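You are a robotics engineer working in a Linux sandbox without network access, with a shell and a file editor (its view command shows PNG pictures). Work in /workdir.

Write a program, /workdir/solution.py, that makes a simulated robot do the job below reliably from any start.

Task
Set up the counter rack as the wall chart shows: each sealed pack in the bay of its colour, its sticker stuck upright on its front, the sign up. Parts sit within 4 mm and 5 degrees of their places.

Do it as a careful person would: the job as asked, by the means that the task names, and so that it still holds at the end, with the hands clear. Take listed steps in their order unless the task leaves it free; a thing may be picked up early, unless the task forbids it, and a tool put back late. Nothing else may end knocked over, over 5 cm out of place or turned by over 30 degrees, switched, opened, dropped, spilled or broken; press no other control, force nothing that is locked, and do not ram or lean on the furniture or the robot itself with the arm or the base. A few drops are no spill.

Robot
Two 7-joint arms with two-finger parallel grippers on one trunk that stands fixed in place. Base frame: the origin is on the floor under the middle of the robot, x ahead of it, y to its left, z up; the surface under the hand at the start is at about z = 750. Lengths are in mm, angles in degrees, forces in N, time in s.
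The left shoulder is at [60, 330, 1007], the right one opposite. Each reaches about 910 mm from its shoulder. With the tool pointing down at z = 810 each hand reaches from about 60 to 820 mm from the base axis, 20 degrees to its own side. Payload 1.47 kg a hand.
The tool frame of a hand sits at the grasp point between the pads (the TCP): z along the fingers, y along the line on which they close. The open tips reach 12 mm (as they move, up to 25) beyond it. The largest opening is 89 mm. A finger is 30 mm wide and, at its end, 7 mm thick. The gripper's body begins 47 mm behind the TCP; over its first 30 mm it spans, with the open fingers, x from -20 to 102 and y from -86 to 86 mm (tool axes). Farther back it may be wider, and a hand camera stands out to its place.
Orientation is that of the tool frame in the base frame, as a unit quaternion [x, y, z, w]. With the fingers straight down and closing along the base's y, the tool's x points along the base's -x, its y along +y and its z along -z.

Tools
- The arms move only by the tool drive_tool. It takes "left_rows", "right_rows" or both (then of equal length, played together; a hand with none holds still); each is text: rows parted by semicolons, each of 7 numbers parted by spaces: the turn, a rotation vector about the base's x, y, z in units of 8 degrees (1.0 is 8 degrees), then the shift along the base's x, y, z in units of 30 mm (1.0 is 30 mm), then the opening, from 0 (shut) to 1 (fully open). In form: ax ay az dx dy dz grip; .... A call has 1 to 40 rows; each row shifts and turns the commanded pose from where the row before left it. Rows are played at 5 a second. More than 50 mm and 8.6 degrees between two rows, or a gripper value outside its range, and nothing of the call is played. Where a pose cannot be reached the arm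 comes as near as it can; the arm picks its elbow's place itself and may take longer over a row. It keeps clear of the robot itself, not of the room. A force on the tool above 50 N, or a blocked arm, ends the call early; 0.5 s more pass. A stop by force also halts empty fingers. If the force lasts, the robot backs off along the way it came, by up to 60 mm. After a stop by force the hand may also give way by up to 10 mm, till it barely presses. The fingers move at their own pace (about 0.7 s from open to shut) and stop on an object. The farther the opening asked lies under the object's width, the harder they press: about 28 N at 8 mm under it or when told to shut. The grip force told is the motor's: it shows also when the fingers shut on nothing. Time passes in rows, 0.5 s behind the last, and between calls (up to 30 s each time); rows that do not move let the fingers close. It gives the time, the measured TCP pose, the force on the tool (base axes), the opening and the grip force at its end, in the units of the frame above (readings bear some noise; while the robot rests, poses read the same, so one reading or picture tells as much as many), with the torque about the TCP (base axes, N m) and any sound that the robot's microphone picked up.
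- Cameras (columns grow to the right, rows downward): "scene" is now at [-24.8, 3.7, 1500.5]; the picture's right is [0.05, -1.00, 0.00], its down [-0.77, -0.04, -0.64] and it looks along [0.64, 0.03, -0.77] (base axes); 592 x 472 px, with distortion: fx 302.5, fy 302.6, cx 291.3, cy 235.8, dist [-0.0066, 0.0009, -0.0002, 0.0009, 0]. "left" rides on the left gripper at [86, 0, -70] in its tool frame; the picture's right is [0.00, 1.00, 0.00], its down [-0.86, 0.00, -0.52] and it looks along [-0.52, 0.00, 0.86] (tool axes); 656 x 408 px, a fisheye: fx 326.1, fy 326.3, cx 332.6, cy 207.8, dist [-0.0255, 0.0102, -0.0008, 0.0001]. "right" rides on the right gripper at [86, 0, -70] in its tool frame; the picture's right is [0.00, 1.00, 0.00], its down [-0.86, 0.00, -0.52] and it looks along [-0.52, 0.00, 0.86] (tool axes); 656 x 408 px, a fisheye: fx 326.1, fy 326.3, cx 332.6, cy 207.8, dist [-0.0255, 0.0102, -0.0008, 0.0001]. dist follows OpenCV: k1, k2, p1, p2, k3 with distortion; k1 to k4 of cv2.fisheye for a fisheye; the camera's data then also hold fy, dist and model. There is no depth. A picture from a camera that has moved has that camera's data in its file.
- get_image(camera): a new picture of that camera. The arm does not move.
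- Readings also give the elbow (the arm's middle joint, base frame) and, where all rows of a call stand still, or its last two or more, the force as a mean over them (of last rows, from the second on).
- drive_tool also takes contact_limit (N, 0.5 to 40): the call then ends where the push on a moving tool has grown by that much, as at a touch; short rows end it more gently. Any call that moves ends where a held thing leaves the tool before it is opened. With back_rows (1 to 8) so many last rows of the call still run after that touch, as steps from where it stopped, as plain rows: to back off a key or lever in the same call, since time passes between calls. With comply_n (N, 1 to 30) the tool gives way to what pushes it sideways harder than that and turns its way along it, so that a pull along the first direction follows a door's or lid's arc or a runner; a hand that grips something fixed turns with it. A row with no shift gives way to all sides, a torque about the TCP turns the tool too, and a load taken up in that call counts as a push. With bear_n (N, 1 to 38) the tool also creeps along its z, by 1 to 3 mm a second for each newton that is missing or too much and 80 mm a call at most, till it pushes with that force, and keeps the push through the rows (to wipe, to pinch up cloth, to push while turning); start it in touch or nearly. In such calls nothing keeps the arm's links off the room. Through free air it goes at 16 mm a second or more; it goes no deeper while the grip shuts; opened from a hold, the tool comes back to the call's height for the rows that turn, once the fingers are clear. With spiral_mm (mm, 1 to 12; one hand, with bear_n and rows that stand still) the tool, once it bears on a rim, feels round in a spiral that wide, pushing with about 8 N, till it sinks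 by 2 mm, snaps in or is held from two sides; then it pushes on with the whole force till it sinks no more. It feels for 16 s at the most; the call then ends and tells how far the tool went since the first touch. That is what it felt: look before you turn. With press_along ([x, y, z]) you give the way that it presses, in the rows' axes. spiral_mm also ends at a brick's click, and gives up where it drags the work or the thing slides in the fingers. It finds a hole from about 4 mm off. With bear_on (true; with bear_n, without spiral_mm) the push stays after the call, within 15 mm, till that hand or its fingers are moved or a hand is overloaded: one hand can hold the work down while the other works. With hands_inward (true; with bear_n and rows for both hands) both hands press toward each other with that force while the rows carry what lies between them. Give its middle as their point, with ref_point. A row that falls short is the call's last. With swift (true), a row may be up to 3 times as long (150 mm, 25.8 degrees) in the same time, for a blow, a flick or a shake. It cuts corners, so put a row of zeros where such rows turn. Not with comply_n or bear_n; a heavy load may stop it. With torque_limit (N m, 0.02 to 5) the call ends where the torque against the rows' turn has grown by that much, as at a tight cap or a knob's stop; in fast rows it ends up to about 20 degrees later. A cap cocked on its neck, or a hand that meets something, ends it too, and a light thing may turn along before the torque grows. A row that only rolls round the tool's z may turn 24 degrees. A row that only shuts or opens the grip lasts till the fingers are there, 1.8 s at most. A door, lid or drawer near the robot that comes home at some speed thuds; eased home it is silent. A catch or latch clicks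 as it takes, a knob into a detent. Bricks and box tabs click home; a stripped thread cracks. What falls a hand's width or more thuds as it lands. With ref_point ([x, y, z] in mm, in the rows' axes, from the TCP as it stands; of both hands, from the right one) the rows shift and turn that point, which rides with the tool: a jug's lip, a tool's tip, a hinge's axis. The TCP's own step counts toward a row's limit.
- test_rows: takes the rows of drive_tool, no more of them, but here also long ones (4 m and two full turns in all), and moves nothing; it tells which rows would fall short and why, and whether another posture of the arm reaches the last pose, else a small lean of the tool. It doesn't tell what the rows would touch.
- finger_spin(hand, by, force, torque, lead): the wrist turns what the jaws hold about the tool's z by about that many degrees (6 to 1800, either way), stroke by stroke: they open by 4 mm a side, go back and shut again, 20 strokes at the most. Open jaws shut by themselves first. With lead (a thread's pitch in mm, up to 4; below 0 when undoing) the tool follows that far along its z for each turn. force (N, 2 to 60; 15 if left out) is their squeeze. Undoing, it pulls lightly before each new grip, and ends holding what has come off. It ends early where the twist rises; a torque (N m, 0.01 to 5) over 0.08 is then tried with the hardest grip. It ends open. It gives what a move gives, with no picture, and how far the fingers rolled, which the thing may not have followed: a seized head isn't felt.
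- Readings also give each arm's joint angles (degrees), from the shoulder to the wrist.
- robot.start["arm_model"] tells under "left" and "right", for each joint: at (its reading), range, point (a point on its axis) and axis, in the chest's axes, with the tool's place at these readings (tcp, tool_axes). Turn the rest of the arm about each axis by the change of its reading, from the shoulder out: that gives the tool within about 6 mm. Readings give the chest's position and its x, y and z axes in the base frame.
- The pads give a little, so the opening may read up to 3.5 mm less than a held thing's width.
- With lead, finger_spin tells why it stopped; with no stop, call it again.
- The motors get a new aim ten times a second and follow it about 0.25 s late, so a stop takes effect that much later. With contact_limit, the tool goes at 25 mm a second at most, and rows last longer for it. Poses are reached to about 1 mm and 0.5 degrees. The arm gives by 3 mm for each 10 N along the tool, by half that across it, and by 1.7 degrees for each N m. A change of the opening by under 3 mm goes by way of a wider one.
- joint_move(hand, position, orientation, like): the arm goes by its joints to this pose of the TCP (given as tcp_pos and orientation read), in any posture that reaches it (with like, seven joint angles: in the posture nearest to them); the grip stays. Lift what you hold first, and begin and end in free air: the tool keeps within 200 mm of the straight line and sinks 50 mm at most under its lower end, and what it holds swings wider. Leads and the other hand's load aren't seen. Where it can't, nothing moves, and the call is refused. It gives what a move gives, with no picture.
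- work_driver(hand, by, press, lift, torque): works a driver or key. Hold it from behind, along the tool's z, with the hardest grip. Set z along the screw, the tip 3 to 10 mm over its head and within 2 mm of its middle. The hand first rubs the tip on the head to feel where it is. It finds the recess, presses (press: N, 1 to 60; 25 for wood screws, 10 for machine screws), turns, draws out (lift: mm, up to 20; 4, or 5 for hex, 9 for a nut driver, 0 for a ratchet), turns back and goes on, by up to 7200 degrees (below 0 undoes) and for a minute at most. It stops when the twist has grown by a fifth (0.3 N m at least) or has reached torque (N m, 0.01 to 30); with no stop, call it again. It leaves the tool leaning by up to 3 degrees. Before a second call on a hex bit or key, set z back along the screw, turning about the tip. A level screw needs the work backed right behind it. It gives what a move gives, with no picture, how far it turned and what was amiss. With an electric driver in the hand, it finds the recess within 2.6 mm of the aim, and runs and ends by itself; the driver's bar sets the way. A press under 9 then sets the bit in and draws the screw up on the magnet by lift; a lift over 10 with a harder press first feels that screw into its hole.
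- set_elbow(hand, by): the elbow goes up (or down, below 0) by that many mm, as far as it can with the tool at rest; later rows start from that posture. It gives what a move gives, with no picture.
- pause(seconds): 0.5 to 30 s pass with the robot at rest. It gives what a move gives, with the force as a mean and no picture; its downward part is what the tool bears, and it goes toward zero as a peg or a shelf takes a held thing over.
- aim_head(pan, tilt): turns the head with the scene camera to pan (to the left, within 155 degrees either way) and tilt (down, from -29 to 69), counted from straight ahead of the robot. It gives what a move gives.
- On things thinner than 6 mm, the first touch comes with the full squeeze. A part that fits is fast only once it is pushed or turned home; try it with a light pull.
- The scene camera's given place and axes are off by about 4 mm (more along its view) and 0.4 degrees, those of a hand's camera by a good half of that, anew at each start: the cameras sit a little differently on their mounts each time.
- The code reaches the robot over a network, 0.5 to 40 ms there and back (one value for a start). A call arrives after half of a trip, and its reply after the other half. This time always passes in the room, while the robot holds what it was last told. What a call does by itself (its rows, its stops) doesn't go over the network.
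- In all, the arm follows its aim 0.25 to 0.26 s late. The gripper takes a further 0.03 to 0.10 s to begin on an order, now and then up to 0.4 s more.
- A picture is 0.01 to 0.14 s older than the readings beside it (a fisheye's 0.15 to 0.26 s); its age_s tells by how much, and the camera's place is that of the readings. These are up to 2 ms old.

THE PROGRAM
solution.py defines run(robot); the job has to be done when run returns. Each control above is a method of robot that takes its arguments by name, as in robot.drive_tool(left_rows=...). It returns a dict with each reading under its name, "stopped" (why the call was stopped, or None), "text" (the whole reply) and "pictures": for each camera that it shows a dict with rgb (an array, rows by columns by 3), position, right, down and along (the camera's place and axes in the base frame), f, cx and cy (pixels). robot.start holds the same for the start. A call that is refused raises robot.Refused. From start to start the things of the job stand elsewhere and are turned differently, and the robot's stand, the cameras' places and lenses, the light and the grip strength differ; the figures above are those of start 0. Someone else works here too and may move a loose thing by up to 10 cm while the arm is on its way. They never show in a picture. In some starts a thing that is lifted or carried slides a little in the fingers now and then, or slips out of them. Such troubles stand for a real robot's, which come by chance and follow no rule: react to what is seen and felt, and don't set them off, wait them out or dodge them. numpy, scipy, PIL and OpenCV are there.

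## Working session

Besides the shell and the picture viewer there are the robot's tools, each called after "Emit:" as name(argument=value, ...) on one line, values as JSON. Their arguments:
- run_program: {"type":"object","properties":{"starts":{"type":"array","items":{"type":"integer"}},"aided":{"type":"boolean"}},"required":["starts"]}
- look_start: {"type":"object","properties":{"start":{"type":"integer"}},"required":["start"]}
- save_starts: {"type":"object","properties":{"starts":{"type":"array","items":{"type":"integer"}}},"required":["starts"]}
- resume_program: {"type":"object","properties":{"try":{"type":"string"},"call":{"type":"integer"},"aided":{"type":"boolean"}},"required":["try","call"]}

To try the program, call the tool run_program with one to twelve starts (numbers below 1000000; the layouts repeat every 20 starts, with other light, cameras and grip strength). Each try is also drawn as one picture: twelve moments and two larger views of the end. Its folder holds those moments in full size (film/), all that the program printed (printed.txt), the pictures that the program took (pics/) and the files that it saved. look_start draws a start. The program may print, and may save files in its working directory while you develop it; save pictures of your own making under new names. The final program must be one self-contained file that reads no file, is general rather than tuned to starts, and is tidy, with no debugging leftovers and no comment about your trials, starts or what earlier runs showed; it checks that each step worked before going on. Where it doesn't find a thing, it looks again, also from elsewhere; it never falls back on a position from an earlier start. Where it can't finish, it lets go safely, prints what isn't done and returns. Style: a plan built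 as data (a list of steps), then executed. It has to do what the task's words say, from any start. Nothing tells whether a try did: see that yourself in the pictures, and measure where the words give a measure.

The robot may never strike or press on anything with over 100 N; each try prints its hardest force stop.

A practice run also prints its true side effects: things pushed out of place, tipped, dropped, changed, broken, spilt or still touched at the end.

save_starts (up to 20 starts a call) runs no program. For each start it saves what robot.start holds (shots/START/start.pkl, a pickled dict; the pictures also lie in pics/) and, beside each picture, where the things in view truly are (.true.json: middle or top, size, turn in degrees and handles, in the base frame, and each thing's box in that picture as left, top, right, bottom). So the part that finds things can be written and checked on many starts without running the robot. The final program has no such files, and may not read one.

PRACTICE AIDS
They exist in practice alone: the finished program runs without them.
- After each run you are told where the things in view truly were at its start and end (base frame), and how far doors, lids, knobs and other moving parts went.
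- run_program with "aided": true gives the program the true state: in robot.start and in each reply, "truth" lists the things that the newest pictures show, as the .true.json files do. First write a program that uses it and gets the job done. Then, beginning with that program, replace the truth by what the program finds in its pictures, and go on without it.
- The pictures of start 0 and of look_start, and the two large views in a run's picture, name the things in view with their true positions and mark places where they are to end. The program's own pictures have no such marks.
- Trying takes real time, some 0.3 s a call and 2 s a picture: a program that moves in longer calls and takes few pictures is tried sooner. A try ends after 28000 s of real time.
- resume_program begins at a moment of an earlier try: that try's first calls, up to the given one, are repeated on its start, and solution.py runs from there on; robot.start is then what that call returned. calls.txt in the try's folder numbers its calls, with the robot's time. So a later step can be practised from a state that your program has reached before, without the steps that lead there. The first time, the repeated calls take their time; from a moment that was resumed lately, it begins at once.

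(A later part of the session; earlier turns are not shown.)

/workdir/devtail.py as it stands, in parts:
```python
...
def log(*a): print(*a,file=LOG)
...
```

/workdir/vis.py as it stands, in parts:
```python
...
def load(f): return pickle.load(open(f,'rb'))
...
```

Emit:
run_program(starts=[117,137,120,121,122,123,124,125,126,127], aided=true)

```text
start 117: the program ran to its end; ended at 649 s after 372 calls; force stops 0; side effects: none; picture: runs/039_start117/film.png
truly, at the start (base frame, mm): counter rack middle [522.0, -2.0, 796.0], turned -85.0 degrees; sealed tart pack middle [435.0, 340.0, 763.0], turned -175.0 degrees; tart sticker middle [501.0, -267.0, 805.0], turned -106.0 degrees; sealed pillow biscuit pack middle [379.0, 200.0, 763.0], turned 155.0 degrees; pillow biscuit sticker middle [474.0, -363.0, 805.0], turned -106.0 degrees; sealed berry biscuit pack middle [353.0, 356.0, 763.0], turned -176.0 degrees; berry biscuit sticker middle [515.0, -219.0, 805.0], turned -106.0 degrees; sealed matcha biscuit pack middle [543.0, 280.0, 763.0], turned -180.0 degrees; matcha biscuit sticker middle [487.0, -315.0, 805.0], turned -106.0 degrees; sign post middle [359.0, 19.0, 757.0], turned -131.0 degrees; sign post middle [421.0, -39.0, 757.0], turned -113.0 degrees; shop sign middle [388.0, -279.0, 776.0], turned -93.0 degrees; sticker stand middle [494.0, -291.0, 780.0], turned -106.0 degrees; weighing bowl middle [670.0, 320.0, 784.0], turned -90.0 degrees; mix label middle [635.0, -230.0, 750.0], turned -78.0 degrees; tart label middle [685.0, -215.0, 750.0], turned -98.0 degrees
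truly, at the end (base frame, mm): counter rack middle [523.0, -2.0, 796.0], turned -85.0 degrees; sealed tart pack middle [509.0, 118.0, 824.0], turned -85.0 degrees; tart sticker middle [498.0, 117.0, 832.0], turned -85.0 degrees; sealed pillow biscuit pack middle [516.0, 37.0, 824.0], turned -85.0 degrees; pillow biscuit sticker middle [504.0, 37.0, 830.0], turned -85.0 degrees; sealed berry biscuit pack middle [522.0, -41.0, 824.0], turned -85.0 degrees; berry biscuit sticker middle [511.0, -43.0, 830.0], turned -85.0 degrees; sealed matcha biscuit pack middle [529.0, -122.0, 824.0], turned -85.0 degrees; matcha biscuit sticker middle [518.0, -123.0, 832.0], turned -85.0 degrees; sign post middle [558.0, 122.0, 847.0], turned -85.0 degrees; sign post middle [578.0, -117.0, 847.0], turned 95.0 degrees; shop sign middle [567.0, 2.0, 940.0], turned 95.0 degrees; blue marker pen middle [647.0, -738.0, 822.0], turned -57.0 degrees; sticker stand middle [495.0, -292.0, 780.0], turned -106.0 degrees

start 137: the program ran to its end; ended at 671 s after 381 calls; force stops 0; side effects: none; picture: runs/039_start137/film.png
truly, at the start (base frame, mm): counter rack middle [522.0, -2.0, 796.0], turned -85.0 degrees; sealed tart pack middle [435.0, 340.0, 763.0], turned -175.0 degrees; tart sticker middle [501.0, -267.0, 805.0], turned -106.0 degrees; sealed pillow biscuit pack middle [379.0, 200.0, 763.0], turned 155.0 degrees; pillow biscuit sticker middle [474.0, -363.0, 805.0], turned -106.0 degrees; sealed berry biscuit pack middle [353.0, 356.0, 763.0], turned -176.0 degrees; berry biscuit sticker middle [515.0, -219.0, 805.0], turned -106.0 degrees; sealed matcha biscuit pack middle [543.0, 280.0, 763.0], turned -180.0 degrees; matcha biscuit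 sticker middle [487.0, -315.0, 805.0], turned -106.0 degrees; sign post middle [359.0, 19.0, 757.0], turned -131.0 degrees; sign post middle [421.0, -39.0, 757.0], turned -113.0 degrees; shop sign middle [388.0, -279.0, 776.0], turned -93.0 degrees; sticker stand middle [494.0, -291.0, 780.0], turned -106.0 degrees; weighing bowl middle [670.0, 320.0, 784.0], turned -90.0 degrees; mix label middle [635.0, -230.0, 750.0], turned -78.0 degrees; tart label middle [685.0, -215.0, 750.0], turned -98.0 degrees
truly, at the end (base frame, mm): counter rack middle [523.0, -2.0, 796.0], turned -85.0 degrees; sealed tart pack middle [509.0, 118.0, 824.0], turned -85.0 degrees; tart sticker middle [498.0, 116.0, 831.0], turned -85.0 degrees; sealed pillow biscuit pack middle [516.0, 37.0, 824.0], turned -85.0 degrees; pillow biscuit sticker middle [505.0, 37.0, 831.0], turned -85.0 degrees; sealed berry biscuit pack middle [522.0, -40.0, 824.0], turned -85.0 degrees; berry biscuit sticker middle [511.0, -41.0, 832.0], turned -85.0 degrees; sealed matcha biscuit pack middle [529.0, -120.0, 824.0], turned -85.0 degrees; matcha biscuit sticker middle [519.0, -121.0, 833.0], turned -85.0 degrees; sign post middle [558.0, 122.0, 847.0], turned -85.0 degrees; sign post middle [577.0, -117.0, 847.0], turned 95.0 degrees; shop sign middle [568.0, 2.0, 940.0], turned 95.0 degrees; blue marker pen middle [647.0, -738.0, 822.0], turned -57.0 degrees; sticker stand middle [494.0, -291.0, 780.0], turned -106.0 degrees

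start 120: the program ran to its end; ended at 656 s after 365 calls; force stops 0; side effects: none; picture: runs/039_start120/film.png
truly, at the start (base frame, mm): counter rack middle [601.0, 83.0, 796.0], turned -91.0 degrees; sealed tart pack middle [560.0, 411.0, 763.0], turned -176.0 degrees; tart sticker middle [621.0, -212.0, 805.0], turned -85.0 degrees; sealed pillow biscuit pack middle [483.0, 229.0, 763.0], turned -173.0 degrees; pillow biscuit sticker middle [629.0, -312.0, 805.0], turned -85.0 degrees; sealed berry biscuit pack middle [459.0, 392.0, 763.0], turned 175.0 degrees; berry biscuit sticker middle [617.0, -162.0, 805.0], turned -85.0 degrees; sealed matcha biscuit pack middle [644.0, 352.0, 763.0], turned 177.0 degrees; matcha biscuit sticker middle [625.0, -262.0, 805.0], turned -85.0 degrees; sign post middle [445.0, 56.0, 757.0], turned -131.0 degrees; sign post middle [497.0, 17.0, 757.0], turned -143.0 degrees; shop sign middle [507.0, -229.0, 776.0], turned -94.0 degrees
truly, at the end (base frame, mm): counter rack middle [602.0, 83.0, 796.0], turned -91.0 degrees; sealed tart pack middle [601.0, 202.0, 824.0], turned -91.0 degrees; tart sticker middle [589.0, 203.0, 830.0], turned -91.0 degrees; sealed pillow biscuit pack middle [599.0, 121.0, 824.0], turned -91.0 degrees; pillow biscuit sticker middle [588.0, 123.0, 832.0], turned -91.0 degrees; sealed berry biscuit pack middle [597.0, 42.0, 824.0], turned -91.0 degrees; berry biscuit sticker middle [585.0, 42.0, 830.0], turned -91.0 degrees; sealed matcha biscuit pack middle [595.0, -36.0, 824.0], turned -91.0 degrees; matcha biscuit sticker middle [584.0, -37.0, 830.0], turned -92.0 degrees; sign post middle [649.0, 202.0, 847.0], turned -91.0 degrees; sign post middle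 [644.0, -38.0, 847.0], turned 89.0 degrees; shop sign middle [647.0, 82.0, 940.0], turned 89.0 degrees

start 121: the program ran to its end; ended at 673 s after 392 calls; force stops 0; side effects: none; picture: runs/039_start121/film.png
truly, at the start (base frame, mm): counter rack middle [515.0, 51.0, 796.0], turned -87.0 degrees; sealed tart pack middle [461.0, 412.0, 763.0], turned -175.0 degrees; tart sticker middle [477.0, -229.0, 805.0], turned -82.0 degrees; sealed pillow biscuit pack middle [357.0, 243.0, 763.0], turned -175.0 degrees; pillow biscuit sticker middle [491.0, -328.0, 805.0], turned -82.0 degrees; sealed berry biscuit pack middle [364.0, 408.0, 763.0], turned 20.0 degrees; berry biscuit sticker middle [470.0, -179.0, 805.0], turned -82.0 degrees; sealed matcha biscuit pack middle [548.0, 329.0, 763.0], turned 177.0 degrees; matcha biscuit sticker middle [484.0, -278.0, 805.0], turned -82.0 degrees; sign post middle [369.0, 18.0, 757.0], turned -132.0 degrees; sign post middle [409.0, 81.0, 757.0], turned -135.0 degrees; shop sign middle [374.0, -226.0, 776.0], turned -85.0 degrees; sticker stand middle [481.0, -253.0, 780.0], turned -82.0 degrees; tongs middle [650.0, 25.0, 765.0], turned -84.0 degrees; weighing bowl middle [670.0, 370.0, 784.0], turned -90.0 degrees; mix label middle [635.0, -180.0, 750.0], turned -78.0 degrees
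truly, at the end (base frame, mm): counter rack middle [516.0, 51.0, 796.0], turned -87.0 degrees; sealed tart pack middle [505.0, 171.0, 824.0], turned -87.0 degrees; tart sticker middle [493.0, 170.0, 831.0], turned -87.0 degrees; sealed pillow biscuit pack middle [509.0, 92.0, 824.0], turned -87.0 degrees; pillow biscuit sticker middle [498.0, 92.0, 830.0], turned -87.0 degrees; sealed berry biscuit pack middle [514.0, 12.0, 824.0], turned -87.0 degrees; berry biscuit sticker middle [503.0, 13.0, 831.0], turned -87.0 degrees; sealed matcha biscuit pack middle [519.0, -67.0, 824.0], turned -87.0 degrees; matcha biscuit sticker middle [508.0, -68.0, 832.0], turned -86.0 degrees; sign post middle [553.0, 174.0, 847.0], turned -87.0 degrees; sign post middle [567.0, -66.0, 847.0], turned 93.0 degrees; shop sign middle [560.0, 53.0, 940.0], turned 93.0 degrees; blue marker pen middle [647.0, -688.0, 822.0], turned -57.0 degrees; mesh pen holder middle [620.0, -716.0, 796.0], turned -86.0 degrees

start 122: the program ran to its end; ended at 619 s after 355 calls; force stops 0; side effects: none; picture: runs/039_start122/film.png
truly, at the start (base frame, mm): counter rack middle [576.0, 125.0, 796.0], turned -88.0 degrees; sealed tart pack middle [516.0, 441.0, 763.0], turned -179.0 degrees; tart sticker middle [563.0, -195.0, 805.0], turned -97.0 degrees; sealed pillow biscuit pack middle [454.0, 294.0, 763.0], turned -180.0 degrees; pillow biscuit sticker middle [551.0, -294.0, 805.0], turned -97.0 degrees; sealed berry biscuit pack middle [424.0, 449.0, 763.0], turned 171.0 degrees; berry biscuit sticker middle [569.0, -145.0, 805.0], turned -97.0 degrees; sealed matcha biscuit pack middle [598.0, 403.0, 763.0], turned 178.0 degrees; matcha biscuit sticker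 middle [557.0, -244.0, 805.0], turned -97.0 degrees; sign post middle [385.0, 109.0, 757.0], turned -142.0 degrees; sign post middle [476.0, 121.0, 757.0], turned -134.0 degrees; shop sign middle [423.0, -123.0, 776.0], turned -104.0 degrees; sticker stand middle [560.0, -220.0, 780.0], turned -97.0 degrees; weighing bowl middle [720.0, 420.0, 784.0], turned -90.0 degrees; tongs middle [700.0, 75.0, 765.0], turned -84.0 degrees; mix label middle [685.0, -130.0, 750.0], turned -78.0 degrees
truly, at the end (base frame, mm): counter rack middle [576.0, 125.0, 796.0], turned -88.0 degrees; sealed tart pack middle [568.0, 245.0, 824.0], turned -88.0 degrees; tart sticker middle [556.0, 245.0, 831.0], turned -88.0 degrees; sealed pillow biscuit pack middle [571.0, 165.0, 824.0], turned -88.0 degrees; pillow biscuit sticker middle [560.0, 165.0, 831.0], turned -88.0 degrees; sealed berry biscuit pack middle [574.0, 86.0, 824.0], turned -88.0 degrees; berry biscuit sticker middle [563.0, 85.0, 831.0], turned -87.0 degrees; sealed matcha biscuit pack middle [577.0, 6.0, 824.0], turned -88.0 degrees; matcha biscuit sticker middle [566.0, 5.0, 832.0], turned -88.0 degrees; sign post middle [616.0, 246.0, 847.0], turned -88.0 degrees; sign post middle [625.0, 7.0, 847.0], turned 92.0 degrees; shop sign middle [622.0, 127.0, 940.0], turned 92.0 degrees; blue marker pen middle [697.0, -638.0, 822.0], turned -57.0 degrees

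start 123: the program ran to its end; ended at 669 s after 310 calls; force stops 0; side effects: none; picture: runs/039_start123/film.png
truly, at the start (base frame, mm): counter rack middle [534.0, 38.0, 796.0], turned -89.0 degrees; sealed tart pack middle [469.0, 369.0, 763.0], turned -176.0 degrees; tart sticker middle [500.0, -260.0, 805.0], turned -108.0 degrees; sealed pillow biscuit pack middle [371.0, 193.0, 763.0], turned 60.0 degrees; pillow biscuit sticker middle [469.0, -355.0, 805.0], turned -108.0 degrees; sealed berry biscuit pack middle [355.0, 370.0, 763.0], turned 12.0 degrees; berry biscuit sticker middle [515.0, -213.0, 805.0], turned -108.0 degrees; sealed matcha biscuit pack middle [548.0, 303.0, 763.0], turned 178.0 degrees; matcha biscuit sticker middle [484.0, -308.0, 805.0], turned -108.0 degrees; sign post middle [344.0, -41.0, 757.0], turned -116.0 degrees; sign post middle [414.0, -13.0, 757.0], turned -122.0 degrees; shop sign middle [389.0, -290.0, 776.0], turned -97.0 degrees; sticker stand middle [492.0, -284.0, 780.0], turned -108.0 degrees; mix label middle [635.0, -230.0, 750.0], turned -78.0 degrees; tongs middle [650.0, -25.0, 765.0], turned -84.0 degrees; weighing bowl middle [670.0, 320.0, 784.0], turned -90.0 degrees
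truly, at the end (base frame, mm): counter rack middle [534.0, 38.0, 796.0], turned -89.0 degrees; sealed tart pack middle [529.0, 157.0, 824.0], turned -89.0 degrees; tart sticker middle [500.0, -260.0, 805.0], turned -108.0 degrees; sealed pillow biscuit pack middle [530.0, 78.0, 824.0], turned -89.0 degrees; pillow biscuit sticker middle [469.0, -355.0, 805.0], turned -108.0 degrees; sealed berry biscuit pack middle [450.0, 0.0, 783.0], turned -87.0 degrees; berry biscuit sticker middle [515.0, -213.0, 805.0], turned -108.0 degrees; sealed matcha biscuit pack middle [532.0, -81.0, 824.0], turned -89.0 degrees; matcha biscuit sticker middle [484.0, -308.0, 805.0], turned -108.0 degrees; sign post middle [344.0, -41.0, 757.0], turned -116.0 degrees; sign post middle [390.0, -21.0, 757.0], turned 172.0 degrees; shop sign middle [389.0, -290.0, 776.0], turned -97.0 degrees; blue marker pen middle [647.0, -738.0, 822.0], turned -57.0 degrees; sticker stand middle [492.0, -284.0, 780.0], turned -108.0 degrees

start 124: the program ran to its end; ended at 676 s after 371 calls; force stops 0; side effects: none; picture: runs/039_start124/film.png
truly, at the start (base frame, mm): counter rack middle [676.0, 18.0, 796.0], turned -89.0 degrees; sealed tart pack middle [613.0, 355.0, 763.0], turned -180.0 degrees; tart sticker middle [699.0, -254.0, 805.0], turned -88.0 degrees; sealed pillow biscuit pack middle [538.0, 181.0, 763.0], turned -153.0 degrees; pillow biscuit sticker middle [703.0, -354.0, 805.0], turned -88.0 degrees; sealed berry biscuit pack middle [539.0, 370.0, 763.0], turned -180.0 degrees; berry biscuit sticker middle [698.0, -205.0, 805.0], turned -88.0 degrees; sealed matcha biscuit pack middle [693.0, 311.0, 763.0], turned -8.0 degrees; matcha biscuit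 sticker middle [701.0, -304.0, 805.0], turned -88.0 degrees; sign post middle [504.0, 12.0, 757.0], turned -120.0 degrees; sign post middle [566.0, 14.0, 757.0], turned -130.0 degrees; shop sign middle [627.0, -302.0, 776.0], turned -89.0 degrees
truly, at the end (base frame, mm): counter rack middle [676.0, 18.0, 796.0], turned -89.0 degrees; sealed tart pack middle [670.0, 138.0, 824.0], turned -89.0 degrees; tart sticker middle [659.0, 138.0, 832.0], turned -89.0 degrees; sealed pillow biscuit pack middle [672.0, 58.0, 824.0], turned -89.0 degrees; pillow biscuit sticker middle [661.0, 58.0, 831.0], turned -89.0 degrees; sealed berry biscuit pack middle [673.0, -21.0, 824.0], turned -89.0 degrees; berry biscuit sticker middle [662.0, -21.0, 831.0], turned -89.0 degrees; sealed matcha biscuit pack middle [675.0, -102.0, 824.0], turned -89.0 degrees; matcha biscuit sticker middle [663.0, -103.0, 831.0], turned -89.0 degrees; sign post middle [723.0, -101.0, 847.0], turned 91.0 degrees; sign post middle [719.0, 139.0, 847.0], turned -89.0 degrees; shop sign middle [721.0, 19.0, 940.0], turned 91.0 degrees; batch card middle [270.0, 828.0, 871.0], turned -4.0 degrees

start 125: the program ran to its end; ended at 622 s after 362 calls; force stops 0; side effects: none; picture: runs/039_start125/film.png
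truly, at the start (base frame, mm): counter rack middle [574.0, -42.0, 796.0], turned -93.0 degrees; sealed tart pack middle [505.0, 312.0, 763.0], turned -167.0 degrees; tart sticker middle [567.0, -321.0, 805.0], turned -109.0 degrees; sealed pillow biscuit pack middle [430.0, 144.0, 763.0], turned 15.0 degrees; pillow biscuit sticker middle [534.0, -416.0, 805.0], turned -109.0 degrees; sealed berry biscuit pack middle [414.0, 303.0, 763.0], turned -177.0 degrees; berry biscuit sticker middle [583.0, -274.0, 805.0], turned -109.0 degrees; sealed matcha biscuit pack middle [598.0, 253.0, 763.0], turned 178.0 degrees; matcha biscuit sticker middle [551.0, -369.0, 805.0], turned -109.0 degrees; sign post middle [398.0, -50.0, 757.0], turned -119.0 degrees; sign post middle [468.0, -49.0, 757.0], turned -125.0 degrees; shop sign middle [435.0, -297.0, 776.0], turned -95.0 degrees; weighing bowl middle [720.0, 270.0, 784.0], turned -90.0 degrees; sticker stand middle [559.0, -345.0, 780.0], turned -109.0 degrees; tongs middle [700.0, -74.0, 765.0], turned -84.0 degrees
truly, at the end (base frame, mm): counter rack middle [575.0, -42.0, 796.0], turned -93.0 degrees; sealed tart pack middle [577.0, 79.0, 824.0], turned -93.0 degrees; tart sticker middle [566.0, 79.0, 831.0], turned -93.0 degrees; sealed pillow biscuit pack middle [573.0, -1.0, 824.0], turned -93.0 degrees; pillow biscuit sticker middle [561.0, -1.0, 830.0], turned -93.0 degrees; sealed berry biscuit pack middle [569.0, -80.0, 824.0], turned -93.0 degrees; berry biscuit sticker middle [557.0, -80.0, 830.0], turned -93.0 degrees; sealed matcha biscuit pack middle [564.0, -160.0, 824.0], turned -93.0 degrees; matcha biscuit sticker middle [553.0, -160.0, 830.0], turned -93.0 degrees; sign post middle [613.0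, -164.0, 847.0], turned 87.0 degrees; sign post middle [626.0, 76.0, 847.0], turned -93.0 degrees; shop sign middle [620.0, -45.0, 940.0], turned 87.0 degrees; sticker stand middle [558.0, -345.0, 780.0], turned -109.0 degrees

start 126: the program ran to its end; ended at 615 s after 364 calls; force stops 0; side effects: none; picture: runs/039_start126/film.png
truly, at the start (base frame, mm): counter rack middle [671.0, -26.0, 796.0], turned -93.0 degrees; sealed tart pack middle [609.0, 282.0, 763.0], turned -178.0 degrees; tart sticker middle [616.0, -336.0, 805.0], turned -79.0 degrees; sealed pillow biscuit pack middle [529.0, 126.0, 763.0], turned -172.0 degrees; pillow biscuit sticker middle [635.0, -434.0, 805.0], turned -79.0 degrees; sealed berry biscuit pack middle [517.0, 297.0, 763.0], turned -174.0 degrees; berry biscuit sticker middle [607.0, -287.0, 805.0], turned -79.0 degrees; sealed matcha biscuit pack middle [691.0, 296.0, 763.0], turned 175.0 degrees; matcha biscuit sticker middle [625.0, -385.0, 805.0], turned -79.0 degrees; sign post middle [492.0, -83.0, 757.0], turned -134.0 degrees; sign post middle [564.0, -42.0, 757.0], turned -133.0 degrees; shop sign middle [515.0, -322.0, 776.0], turned -99.0 degrees; sticker stand middle [621.0, -361.0, 780.0], turned -79.0 degrees
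truly, at the end (base frame, mm): counter rack middle [671.0, -26.0, 796.0], turned -93.0 degrees; sealed tart pack middle [674.0, 94.0, 824.0], turned -93.0 degrees; tart sticker middle [662.0, 95.0, 830.0], turned -93.0 degrees; sealed pillow biscuit pack middle [670.0, 13.0, 824.0], turned -93.0 degrees; pillow biscuit sticker middle [658.0, 14.0, 830.0], turned -93.0 degrees; sealed berry biscuit pack middle [666.0, -65.0, 824.0], turned -93.0 degrees; berry biscuit sticker middle [654.0, -65.0, 830.0], turned -93.0 degrees; sealed matcha biscuit pack middle [661.0, -146.0, 824.0], turned -93.0 degrees; matcha biscuit sticker middle [651.0, -146.0, 832.0], turned -93.0 degrees; sign post middle [723.0, 91.0, 847.0], turned 87.0 degrees; sign post middle [710.0, -149.0, 847.0], turned 87.0 degrees; shop sign middle [716.0, -29.0, 940.0], turned 87.0 degrees

start 127: the program ran to its end; ended at 690 s after 403 calls; force stops 0; side effects: none; picture: runs/039_start127/film.png
truly, at the start (base frame, mm): counter rack middle [628.0, -66.0, 796.0], turned -92.0 degrees; sealed tart pack middle [539.0, 254.0, 763.0], turned 174.0 degrees; tart sticker middle [668.0, -371.0, 805.0], turned -90.0 degrees; sealed pillow biscuit pack middle [482.0, 109.0, 763.0], turned 125.0 degrees; pillow biscuit sticker middle [668.0, -471.0, 805.0], turned -90.0 degrees; sealed berry biscuit pack middle [451.0, 254.0, 763.0], turned -178.0 degrees; berry biscuit sticker middle [669.0, -321.0, 805.0], turned -90.0 degrees; sealed matcha biscuit pack middle [647.0, 232.0, 763.0], turned 180.0 degrees; matcha biscuit sticker middle [668.0, -421.0, 805.0], turned -90.0 degrees; sign post middle [458.0, -147.0, 757.0], turned -132.0 degrees; sign post middle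 [517.0, -62.0, 757.0], turned -123.0 degrees; shop sign middle [539.0, -393.0, 776.0], turned -84.0 degrees; sticker stand middle [668.0, -396.0, 780.0], turned -90.0 degrees; mix label middle [735.0, -330.0, 750.0], turned -78.0 degrees; tart label middle [785.0, -315.0, 750.0], turned -98.0 degrees; tongs middle [750.0, -125.0, 765.0], turned -84.0 degrees
truly, at the end (base frame, mm): counter rack middle [629.0, -66.0, 796.0], turned -92.0 degrees; sealed tart pack middle [630.0, 53.0, 824.0], turned -92.0 degrees; tart sticker middle [619.0, 54.0, 832.0], turned -93.0 degrees; sealed pillow biscuit pack middle [626.0, -26.0, 824.0], turned -92.0 degrees; pillow biscuit sticker middle [615.0, -27.0, 830.0], turned -92.0 degrees; sealed berry biscuit pack middle [623.0, -104.0, 824.0], turned -92.0 degrees; berry biscuit sticker middle [612.0, -105.0, 831.0], turned -92.0 degrees; sealed matcha biscuit pack middle [620.0, -187.0, 824.0], turned -92.0 degrees; matcha biscuit sticker middle [608.0, -186.0, 829.0], turned -93.0 degrees; sign post middle [669.0, -188.0, 847.0], turned 88.0 degrees; sign post middle [678.0, 52.0, 847.0], turned -92.0 degrees; shop sign middle [674.0, -68.0, 940.0], turned 88.0 degrees
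```

```bash
cd /workdir; grep -c TROUBLE runs/039_*/log.txt; grep -n "^E >>\|TROUBLE\|E plan\|E drag\|find berry\|refit berry\|recog berry\|STOP\|heard\|sound" runs/039_start123/log.txt | cut -c1-220 | head -70; ls runs/039_start123/film runs/039_start123/pics | head -80 | tr '\n' ' '
```

```text
runs/039_start117/log.txt:0
runs/039_start120/log.txt:0
runs/039_start121/log.txt:0
runs/039_start122/log.txt:0
runs/039_start123/log.txt:6
runs/039_start124/log.txt:0
runs/039_start125/log.txt:0
runs/039_start126/log.txt:0
runs/039_start127/log.txt:1
runs/039_start137/log.txt:0
1:E >> find the rack and the parts
17:E find berry pack True [356. 368.] err [ 0.9 -2.2  0. ] y0.1 t0/0
21:E >> seat the first pack
22:E plan ('berry pack', 'left', 'lean 30', 29)
26:E recog berry pack True fit 0.96 like 0.62 moved [1.4 0.1] err [ 1.  -0.8  0. ] y0.2 t0/0
27:E find berry pack False False err [ 1.  -0.8  0. ] y0.2 t0/0
35:E refit berry pack fit 0.18 moved [  0.  -24.4  20.9] [-10.9   0.    0. ] err [-0.9 30.8 14.1] y-2.2 t49/44 was [ -0.9  57.3 -12.9] y-2.2 t60/44
39:E refit berry pack fit 0.58 moved [  1.  -33.4   8.7] [-36.9   0.2   0.1] err [ 1.3 24.9  0.2] y-1.8 t23/30 was [  0.2  53.4 -23.4] y-2.0 t60/30
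46:E refit berry pack fit 0.39 moved [  0.1   7.1 -29. ] [-12.3  -0.   -0. ] err [  4.   97.6 -59.1] y-2.2 t48/23 was [  3.9  75.7 -49.6] y-2.2 t60/23
50:E refit berry pack fit 0.33 moved [  0.1   5.  -30.7] [12.4 -0.   0. ] err [  4.1  61.6 -95.9] y-2.1 t72/23 was [  4.   75.8 -49.8] y-2.1 t60/23
54:E refit berry pack fit 0.37 moved [  0.1   5.7 -31.7] [18.8  0.  -0. ] err [   4.1   50.9 -103.5] y-2.2 t79/23 was [  4.   75.8 -49.9] y-2.2 t60/23
55:E TROUBLE the berry pack isn't seen in its place
56:E >> seat the first pack: the berry pack isn't seen in its place
81:E find berry pack False False err ?
103:E find berry pack False False err ?
124:E find berry pack False False err ?
125:E plan ('pillow pack', 'left', 'lean 20', 21)
144:  #97 drive l install/insert/feel [516  78 830] F [0.4, -0.6, 0.6] w 56.0 STOP stopped in row 10 (left hand): TOUCH 
151:E >> seat the second pack
152:E plan ('tart pack', 'left', 'lean 30', 37)
180:E >> seat the third pack
181:E plan None
182:E drag matcha pack left [-43.3  25.    0. ]
198:E plan ('matcha pack', 'left', 'lean 30', 37)
224:E >> seat the last pack
225:E TROUBLE the part isn't to be seen
226:E >> seat the last pack: the part isn't to be seen
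248:E find berry pack False False err ?
266:E find berry pack False False err ?
283:E find berry pack False False err ?
284:E TROUBLE the part isn't to be seen
285:E >> seat the last pack: the part isn't to be seen
304:E find berry pack False False err ?
322:E find berry pack False False err ?
339:E find berry pack False False err ?
340:E TROUBLE the part isn't to be seen
341:E >> seat the last pack: the part isn't to be seen
360:E find berry pack False False err ?
378:E find berry pack False False err ?
395:E find berry pack False False err ?
396:E TROUBLE the part isn't to be seen
397:E >> seat the last pack: the part isn't to be seen
416:E find berry pack False False err ?
434:E find berry pack False False err ?
451:E find berry pack False False err ?
452:E TROUBLE the part isn't to be seen
453:E >> seat the last pack: the part isn't to be seen
454:E >> take the hands clear
455:E >> Not done: seat the last pack
456:E >> Not done: stick on the tart sticker
457:E >> Not done: stick on the pillow sticker
458:E >> Not done: stick on the berry sticker
459:E >> Not done: stick on the matcha sticker
460:E >> Not done: stand the left post
461:E >> Not done: stand the right post
462:E >> Not done: put up the sign
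runs/039_start123/film: 00_0s.png 01_32s.png 02_65s.png 03_96s.png 04_135s.png 05_178s.png 06_214s.png 07_271s.png 08_342s.png 09_430s.png 10_534s.png 11_669s.png  runs/039_start123/pics: 000_left.json 000_left.png 000_right.json 000_right.png 000_scene.json 000_scene.png 004_right.json 004_right.png 010_left.json 010_left.png 015_left.json 015_left.png 022_left.json 022_left.png 028_left.json 028_left.png 033_left.json 033_left.png 036_left.json 036_left.png 042_left.json 042_left.png 046_left.json 046_left.png 049_left.json 049_left.png 056_right.json 056_right.png 062_left.json 062_left.png 066_left.json 066_left.png 073_right.json 073_right.png 079_left.json 079_left.png 083_left.json 083_left.png 089_right.json 089_right.png 094_left.json 094_left.png 097_left.json 097_left.png 104_left.json 104_left.png 109_left.json 109_left.png 114_left.json 114_left.png 117_left.json 117_left.png 123_left.json 123_left.png 129_left.json 129_left.png 134_left.json 134_left.png 140_left.json 140_left.png 143_left.json 143_left.png 149_left.json 149_left.png 154_left.json 
```

View /workdir/runs/039_start123/film.png

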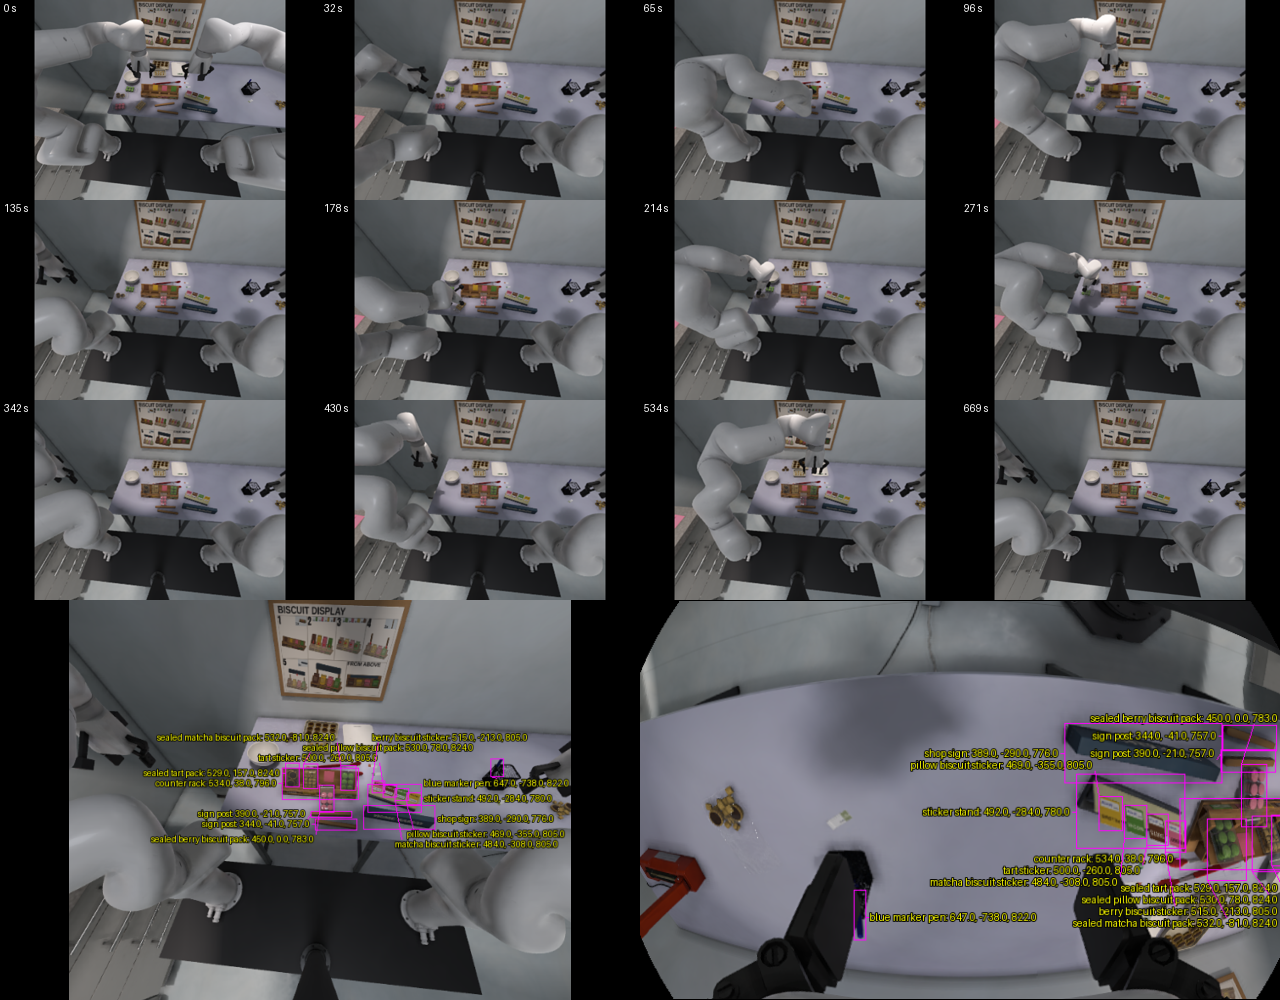

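```bash
cd /workdir; sed -n 22,57p runs/039_start123/log.txt | cut -c1-200; ./py - <<'E'
import cv2,numpy as np
ims=[cv2.imread('/workdir/runs/039_start123/pics/%s.png'%n) for n in ('028_left','033_left','036_left','042_left')]
ims=[np.clip(i[::-1,::-1].astype(float)*1.4,0,255).astype(np.uint8) for i in ims]
cv2.imwrite('tmp/o.png',np.vstack([np.hstack(ims[:2]),np.hstack(ims[2:])]))
import pickle
for n in (28,33,36,42,46):
    import glob
    for f in glob.glob('/workdir/runs/039_start123/%03d.pkl'%n):
        d=pickle.load(open(f,'rb')); print(n,[ (t['centre'],t['tilt']) for t in d[1] if t['name']=='sealed berry biscuit pack'],d[2]['left_tcp_pos'],d[2]['left_grip_width'],d[2]['left_grip_force'])
E
ls runs/039_start123/*.pkl | head -12
```

```text
E plan ('berry pack', 'left', 'lean 30', 29)
  #15 joint l approach/hover/go/swing [ 356  371 1025] F [-0.4, -0.1, 0.3] w 88.5  [  -8  -34  -18  140   20   79 -105]
  #16 drive l hover/go [355 370 849] F [0.1, -0.1, -0.7] w 66.2  
  #18 pic l approach/hover/look
E recog berry pack True fit 0.96 like 0.62 moved [1.4 0.1] err [ 1.  -0.8  0. ] y0.2 t0/0
E find berry pack False False err [ 1.  -0.8  0. ] y0.2 t0/0
  #20 drive l install/grasp [355 372 839] F [-0.2, -0.5, -0.1] w 66.2  
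  #21 drive l install/grasp/feel [356 373 778] F [0.2, 0.0, -0.6] w 66.2  
  #23 pic l lies_between_fingers/look
E between berry pack True fit 0.35 [6.8 1.4] err [-6.  56.9  0. ] y-0.8 t0/0
  #24 drive l install/grasp/grip [355 373 778] F [-0.2, -0.5, -0.2] w 56.2  
  #25 drive l carry_out/install [529  -4 878] F [-2.0, -0.8, 1.3] w 56.2  
  #27 pic l insert/measure/look
E refit berry pack fit 0.18 moved [  0.  -24.4  20.9] [-10.9   0.    0. ] err [-0.9 30.8 14.1] y-2.2 t49/44 was [ -0.9  57.3 -12.9] y-2.2 t60/44
E recog rack True fit 0.80 like 0.60 moved [0.2 0.1] err [1.1 0.6 0. ] y-0.0 t0/0
  #28 drive l install/insert/feel [533  -4 861] F [0.4, 0.8, 2.1] w 55.9  
  #30 pic l insert/measure/look
E refit berry pack fit 0.58 moved [  1.  -33.4   8.7] [-36.9   0.2   0.1] err [ 1.3 24.9  0.2] y-1.8 t23/30 was [  0.2  53.4 -23.4] y-2.0 t60/30
E recog rack True fit 0.84 like 0.71 moved [0.3 0. ] err [1.  0.8 0. ] y-0.0 t0/0
  #31 drive l install/insert/feel [518  -3 858] F [-0.2, -0.1, -0.7] w 55.9  
  #32 drive l install/let_go/grip [518  -3 858] F [0.9, -0.5, 0.3] w 63.8  
  #33 drive l let_go/back_off [469  -3 880] F [-0.3, -0.8, 0.2] w 63.8  
  #35 pic l sits_right/look
E recog rack True fit 0.81 like 0.66 moved [0.7 0.1] err [0.7 0.2 0. ] y-0.2 t0/0
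E refit berry pack fit 0.39 moved [  0.1   7.1 -29. ] [-12.3  -0.   -0. ] err [  4.   97.6 -59.1] y-2.2 t48/23 was [  3.9  75.7 -49.6] y-2.2 t60/23
  #36 drive l install/sits_right [454  -4 930] F [-0.4, -0.3, -0.6] w 63.8  
  #38 pic l sits_right/look
E recog rack True fit 0.86 like 0.67 moved [0.2 0. ] err [0.7 0.4 0. ] y-0.1 t0/0
E refit berry pack fit 0.33 moved [  0.1   5.  -30.7] [12.4 -0.   0. ] err [  4.1  61.6 -95.9] y-2.1 t72/23 was [  4.   75.8 -49.8] y-2.1 t60/23
  #39 drive l install/sits_right [440  -4 981] F [0.6, -1.0, 0.3] w 63.8  
  #41 pic l sits_right/look
E recog rack True fit 0.89 like 0.69 moved [0.2 0. ] err [0.8 0.5 0. ] y-0.2 t0/0
E refit berry pack fit 0.37 moved [  0.1   5.7 -31.7] [18.8  0.  -0. ] err [   4.1   50.9 -103.5] y-2.2 t79/23 was [  4.   75.8 -49.9] y-2.2 t60/23
E TROUBLE the berry pack isn't seen in its place
E >> seat the first pack: the berry pack isn't seen in its place
  #42 drive l clear_hands/park/go [ 441   -4 1025] F [-0.5, -0.7, -0.5] w 63.8  
46 [([450.0, 0.0, 783.0], 23)] [329.7, 560.0, 1079.8] 63.8 0.0
runs/039_start123/004.pkl
runs/039_start123/009.pkl
runs/039_start123/013.pkl
runs/039_start123/018.pkl
runs/039_start123/023.pkl
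runs/039_start123/027.pkl
runs/039_start123/030.pkl
runs/039_start123/035.pkl
runs/039_start123/038.pkl
runs/039_start123/041.pkl
runs/039_start123/046.pkl
runs/039_start123/050.pkl
```

View /workdir/tmp/o.png

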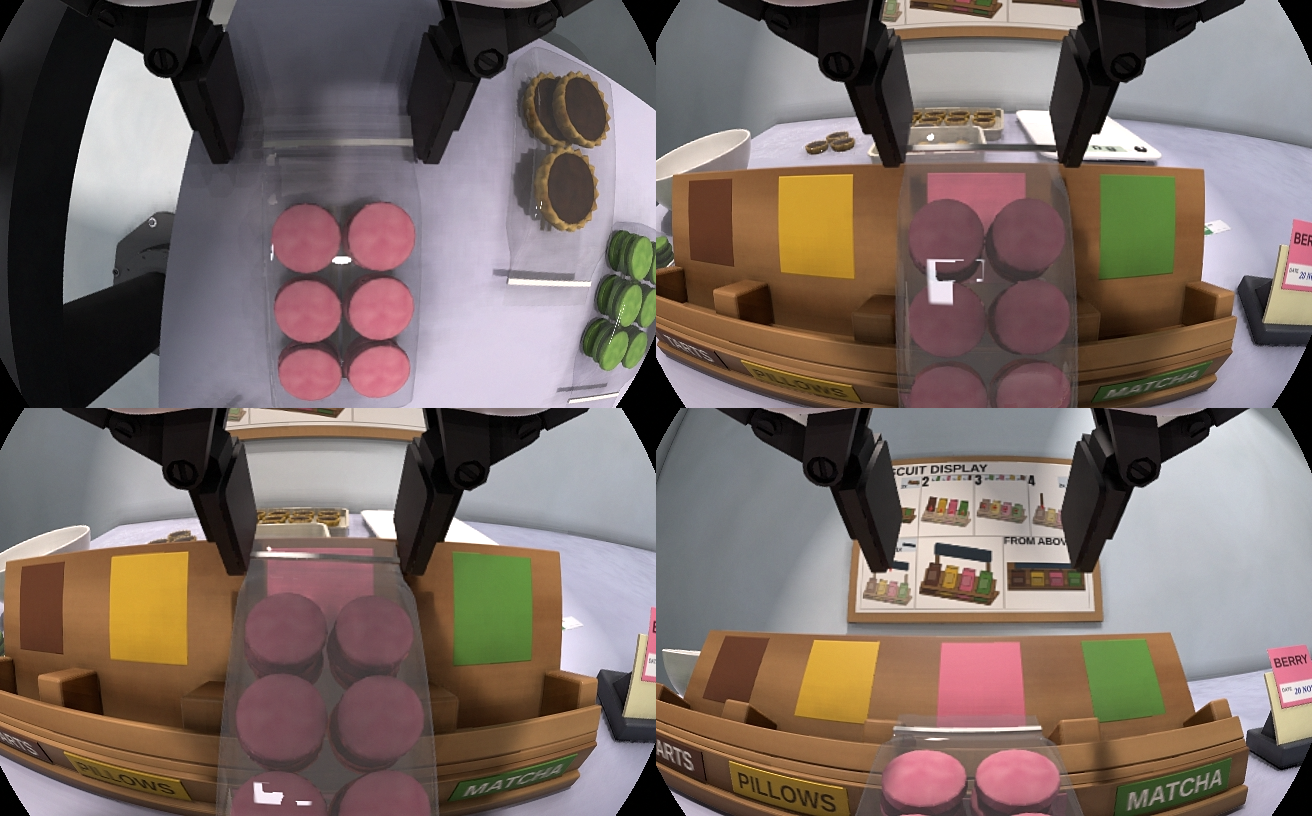

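```bash
cd /workdir; cat dev.py | head -60; cat > tmp/b1.py <<'E'
import re,glob,numpy as np,collections
B=collections.defaultdict(list); M=collections.defaultdict(list)
for f in sorted(glob.glob('/workdir/runs/03[0-9]_*/log.txt')):
    r=f.split('/')[-2]; n=None; who=None
    for l in open(f):
        if ' pic ' in l: n=int(l.split()[0][1:]); who=l.split()[3]
        m=re.match(r'E between (.*?) (True|False) fit (\S+) \[(.*?)\] err (.*)',l)
        if m: B[m[1]].append((float(m[3]),*map(float,m[4].split()),m[2],r,n,m[5]))
        m=re.match(r'E refit (.*?) fit (\S+) moved \[(.*?)\] \[(.*?)\] err (.*?) was',l)
        if m and 'measure' in who: M[m[1]].append((float(m[2]),np.linalg.norm(list(map(float,m[3].split()))).round(1),np.linalg.norm(list(map(float,m[4].split()))).round(1),r,n,m[5]))
for k,v in B.items():
    print('B',k,len(v),np.percentile([x[0] for x in v],(2,10,50)).round(2),np.percentile([x[1] for x in v],(50,90,98)).round(1))
    for x in v:
        if x[0]<0.55 or x[1]>3.5: print('    ',*x)
for k,v in M.items():
    print('M',k,len(v),np.percentile([x[0] for x in v],(2,10,50)).round(2))
    for x in v:
        if x[0]<0.5 or x[1]>15 or x[2]>18: print('    ',*x)
E
python3 tmp/b1.py | cut -c1-170
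```

```text
import pickle,sys,glob,os,json
for f in sorted(glob.glob('/workdir/src/[a-y]_*.py')): exec(compile(open(f).read(),f,'exec'))
np.set_printoptions(suppress=True,precision=2,linewidth=170)
def load(f): return pickle.load(open(f,'rb'))
def start(s): return load(f'/workdir/shots/{s}/start.pkl')
def mounts(s):
    st=start(s); return {h:mount_error_from(st['pictures'][h],st[h+'_grip_width'])[0] for h in ('left','right')}
def save(f,im,gain=1.0): cv2.imwrite(f,cv2.cvtColor(np.clip(im*float(gain),0,255).astype(np.uint8),cv2.COLOR_RGB2BGR))
def gridview(v,T,a0,a1,b0,b1,res=0.25,step=10,gain=1.5,label=''):
    a=np.arange(a0,a1,res)+res/2; b=np.arange(b1,b0,-res)-res/2
    P=T(np.stack(np.broadcast_arrays(a[None,:],b[:,None],0),-1))
    im=v.sample(v.rgb,v.project(P),cv2.INTER_CUBIC)
    im=np.clip(im*float(gain),0,255).astype(np.uint8); ov=im.copy()
    for a in range(int(np.ceil(a0/step))*step,int(a1)+1,step):
        x=int(round((a-a0)/res-.5)); cv2.line(ov,(x,0),(x,im.shape[0]),(0,255,255),1)
    for b in range(int(np.ceil(b0/step))*step,int(b1)+1,step):
        y=int(round((b1-b)/res-.5)); cv2.line(ov,(0,y),(im.shape[1],y),(0,255,255),1)
    im=cv2.addWeighted(im,0.75,ov,0.25,0)
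    for a in range(int(np.ceil(a0/step/2))*step*2,int(a1)+1,step*2):
        cv2.putText(im,str(a),(int((a-a0)/res)-8,im.shape[0]-3),0,0.38,(255,255,0),1)
    for b in range(int(np.ceil(b0/step/2))*step*2,int(b1)+1,step*2):
        cv2.putText(im,str(b),(0,int((b1-b)/res)+4),0,0.38,(255,255,0),1)
    cv2.putText(im,label,(30,14),0,0.5,(255,255,255),1)
    return im
def tile(ims,cols):
    h=max(i.shape[0] for i in ims); w=max(i.shape[1] for i in ims)
    ims=[np.pad(i,((0,h-i.shape[0]),(0,w-i.shape[1]),(0,0))) for i in ims]
    while len(ims)%cols: ims.append(ims[0]*0)
    return np.vstack([np.hstack(ims[i:i+cols]) for i in range(0,len(ims),cols)])
def overlay(v,segs,k=2,gain=1.4,crop=None,flip=True,col=(0,255,255)):
    im=np.clip(cv2.resize(v.rgb,None,fx=k,fy=k,interpolation=cv2.INTER_CUBIC)*gain,0,255).astype(np.uint8); U=[]
    for a,b in segs:
        uv=(v.project(np.linspace(a,b,12))+.5)*k-.5; U.append(uv)
        cv2.polylines(im,[np.round(np.clip(uv,-5000,5000)*8).astype(np.int32)],False,col,1,cv2.LINE_AA,3)
    if crop and U:
        U=np.vstack(U); lo=np.maximum(U.min(0)-crop,0).astype(int); hi=(U.max(0)+crop).astype(int); im=im[lo[1]:hi[1],lo[0]:hi[0]]
    return np.ascontiguousarray(im[::-1,::-1]) if flip else im
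def segs_of(T,e): return [(T(m-h*.8),T(m+h*.8)) for m,h in zip(e.middle,e.half)]
def tri(obs):
    A=np.zeros((3,3)); B=np.zeros(3)
    for v,uv in obs:
        d=v.rays(uv); M=np.eye(3)-np.outer(d,d); A+=M; B+=M@v.pose.p
    P=np.linalg.solve(A,B)
    return P,np.array([np.linalg.norm(v.project(P)-uv) for v,uv in obs])
def truth(s):
    T={}
    for c in ['scene','left','right']:
        for t in json.load(open(f'/workdir/shots/{s}/pics/000_{c}.true.json'))['things']:
            if not any(u['centre']==t['centre'] for u in T.get(t['name'],[])): T.setdefault(t['name'],[]).append(t)
    return T
def tpose(t): return flat(*t['centre'],t['yaw'])
NAMES={'tart':'tart','pillow':'pillow biscuit','berry':'berry biscuit','matcha':'matcha biscuit'}
def survey(s):
    D=glob.glob(f'/workdir/runs/*_start{s}/start.pkl')[0][:-10]; st=load(D+'/start.pkl')
    M={h:mount_error_from(st['pictures'][h],st[h+'_grip_width'])[0] for h in ('left','right')}; M['scene']=Pose()
    out={}; T={}
    for tag,h in (('L1','left'),('L2','left'),('R1','right'),('S','scene')):
        p,t,rd=load(glob.glob(f'{D}/*_{tag}.pkl')[0]); out[tag]=(p,M[h],h,rd)
        for x in t or []:
            if not any(np.linalg.norm(np.subtract(u['centre'],x['centre']))<5 for u in T.get(x['name'],[])): T.setdefault(x['name'],[]).append(x)
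B berry pack 54 [0.79 0.85 0.94] [0.3 0.6 0.8]
     0.35 6.8 1.4 True 039_start123 23 [-6.  56.9  0. ] y-0.8 t0/0
B pillow pack 60 [0.2  0.53 0.84] [0.4 0.7 1.4]
     0.18 1.4 0.3 False 030_start60 44 [-0.2 66.7  0. ] y-0.2 t0/0
     0.36 1.2 0.4 True 030_start77 69 [-0.   0.2 -1.4] y-0.5 t54/60
     0.46 0.7 0.9 True 030_start78 92 [ 1.  -0.2  0.6] y0.4 t54/60
     0.31 0.9 0.2 True 037_start111 45 [ 1.2 -0.  -0.2] y-0.0 t54/60
     0.16 3.6 0.4 False 037_start113 46 [17.1 62.  -2. ] y-2.1 t0/6
     0.54 1.3 0.5 True 037_start115 65 [ 0.  -0.6  0.8] y0.1 t54/60
     0.33 0.4 0.5 True 039_start127 68 [-0.4 -0.1  0.6] y-0.3 t54/60
B tart pack 54 [0.94 0.96 1.  ] [0.3 0.5 0.8]
B matcha pack 54 [0.78 0.81 0.86] [0.3 0.6 0.7]
B post 96 [0.87 0.91 1.  ] [0.3 0.7 1.1]
     0.0 0.0 0.0 False 031_start84 280 [-53.4 -30.8   0. ] y-88.7 t0/90
B sign 45 [0.86 0.91 0.96] [0.2 0.6 0.6]
M berry pack 96 [0.66 0.79 0.86]
     0.18 32.1 10.9 039_start123 27 [-0.9 30.8 14.1] y-2.2 t49/44
     0.58 34.5 36.9 039_start123 30 [ 1.3 24.9  0.2] y-1.8 t23/30
M pillow pack 106 [0.3  0.62 0.77]
     0.47 2.9 5.2 037_start111 49 [ 0.7  0.9 -1.6] y-0.1 t65/67
     0.37 2.2 0.1 037_start111 52 [ 0.7 -0.4  1. ] y0.1 t60/61
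     0.32 0.8 1.8 037_start111 56 [0.7 0.8 0.2] y-0.0 t62/61
     0.3 0.9 0.7 037_start111 59 [ 0.6 -0.3  0.6] y-0.1 t59/60
     0.25 0.4 0.4 037_start111 63 [0.5 0.7 0.2] y-0.1 t59/59
     0.28 2.8 0.9 037_start111 66 [ 0.8 -0.2  2.7] y-0.1 t61/59
M tart pack 101 [0.9  0.96 1.  ]
     0.46 24.6 8.7 030_start46 79 [ 0.7  5.1 13.3] y0.1 t52/60
     0.98 17.4 4.9 030_start46 83 [ 0.5  0.8 -0.6] y0.9 t65/64
M matcha pack 94 [0.8  0.84 0.88]
M post 176 [0.71 0.8  0.87]
M sign 80 [0.75 0.86 0.93]
```

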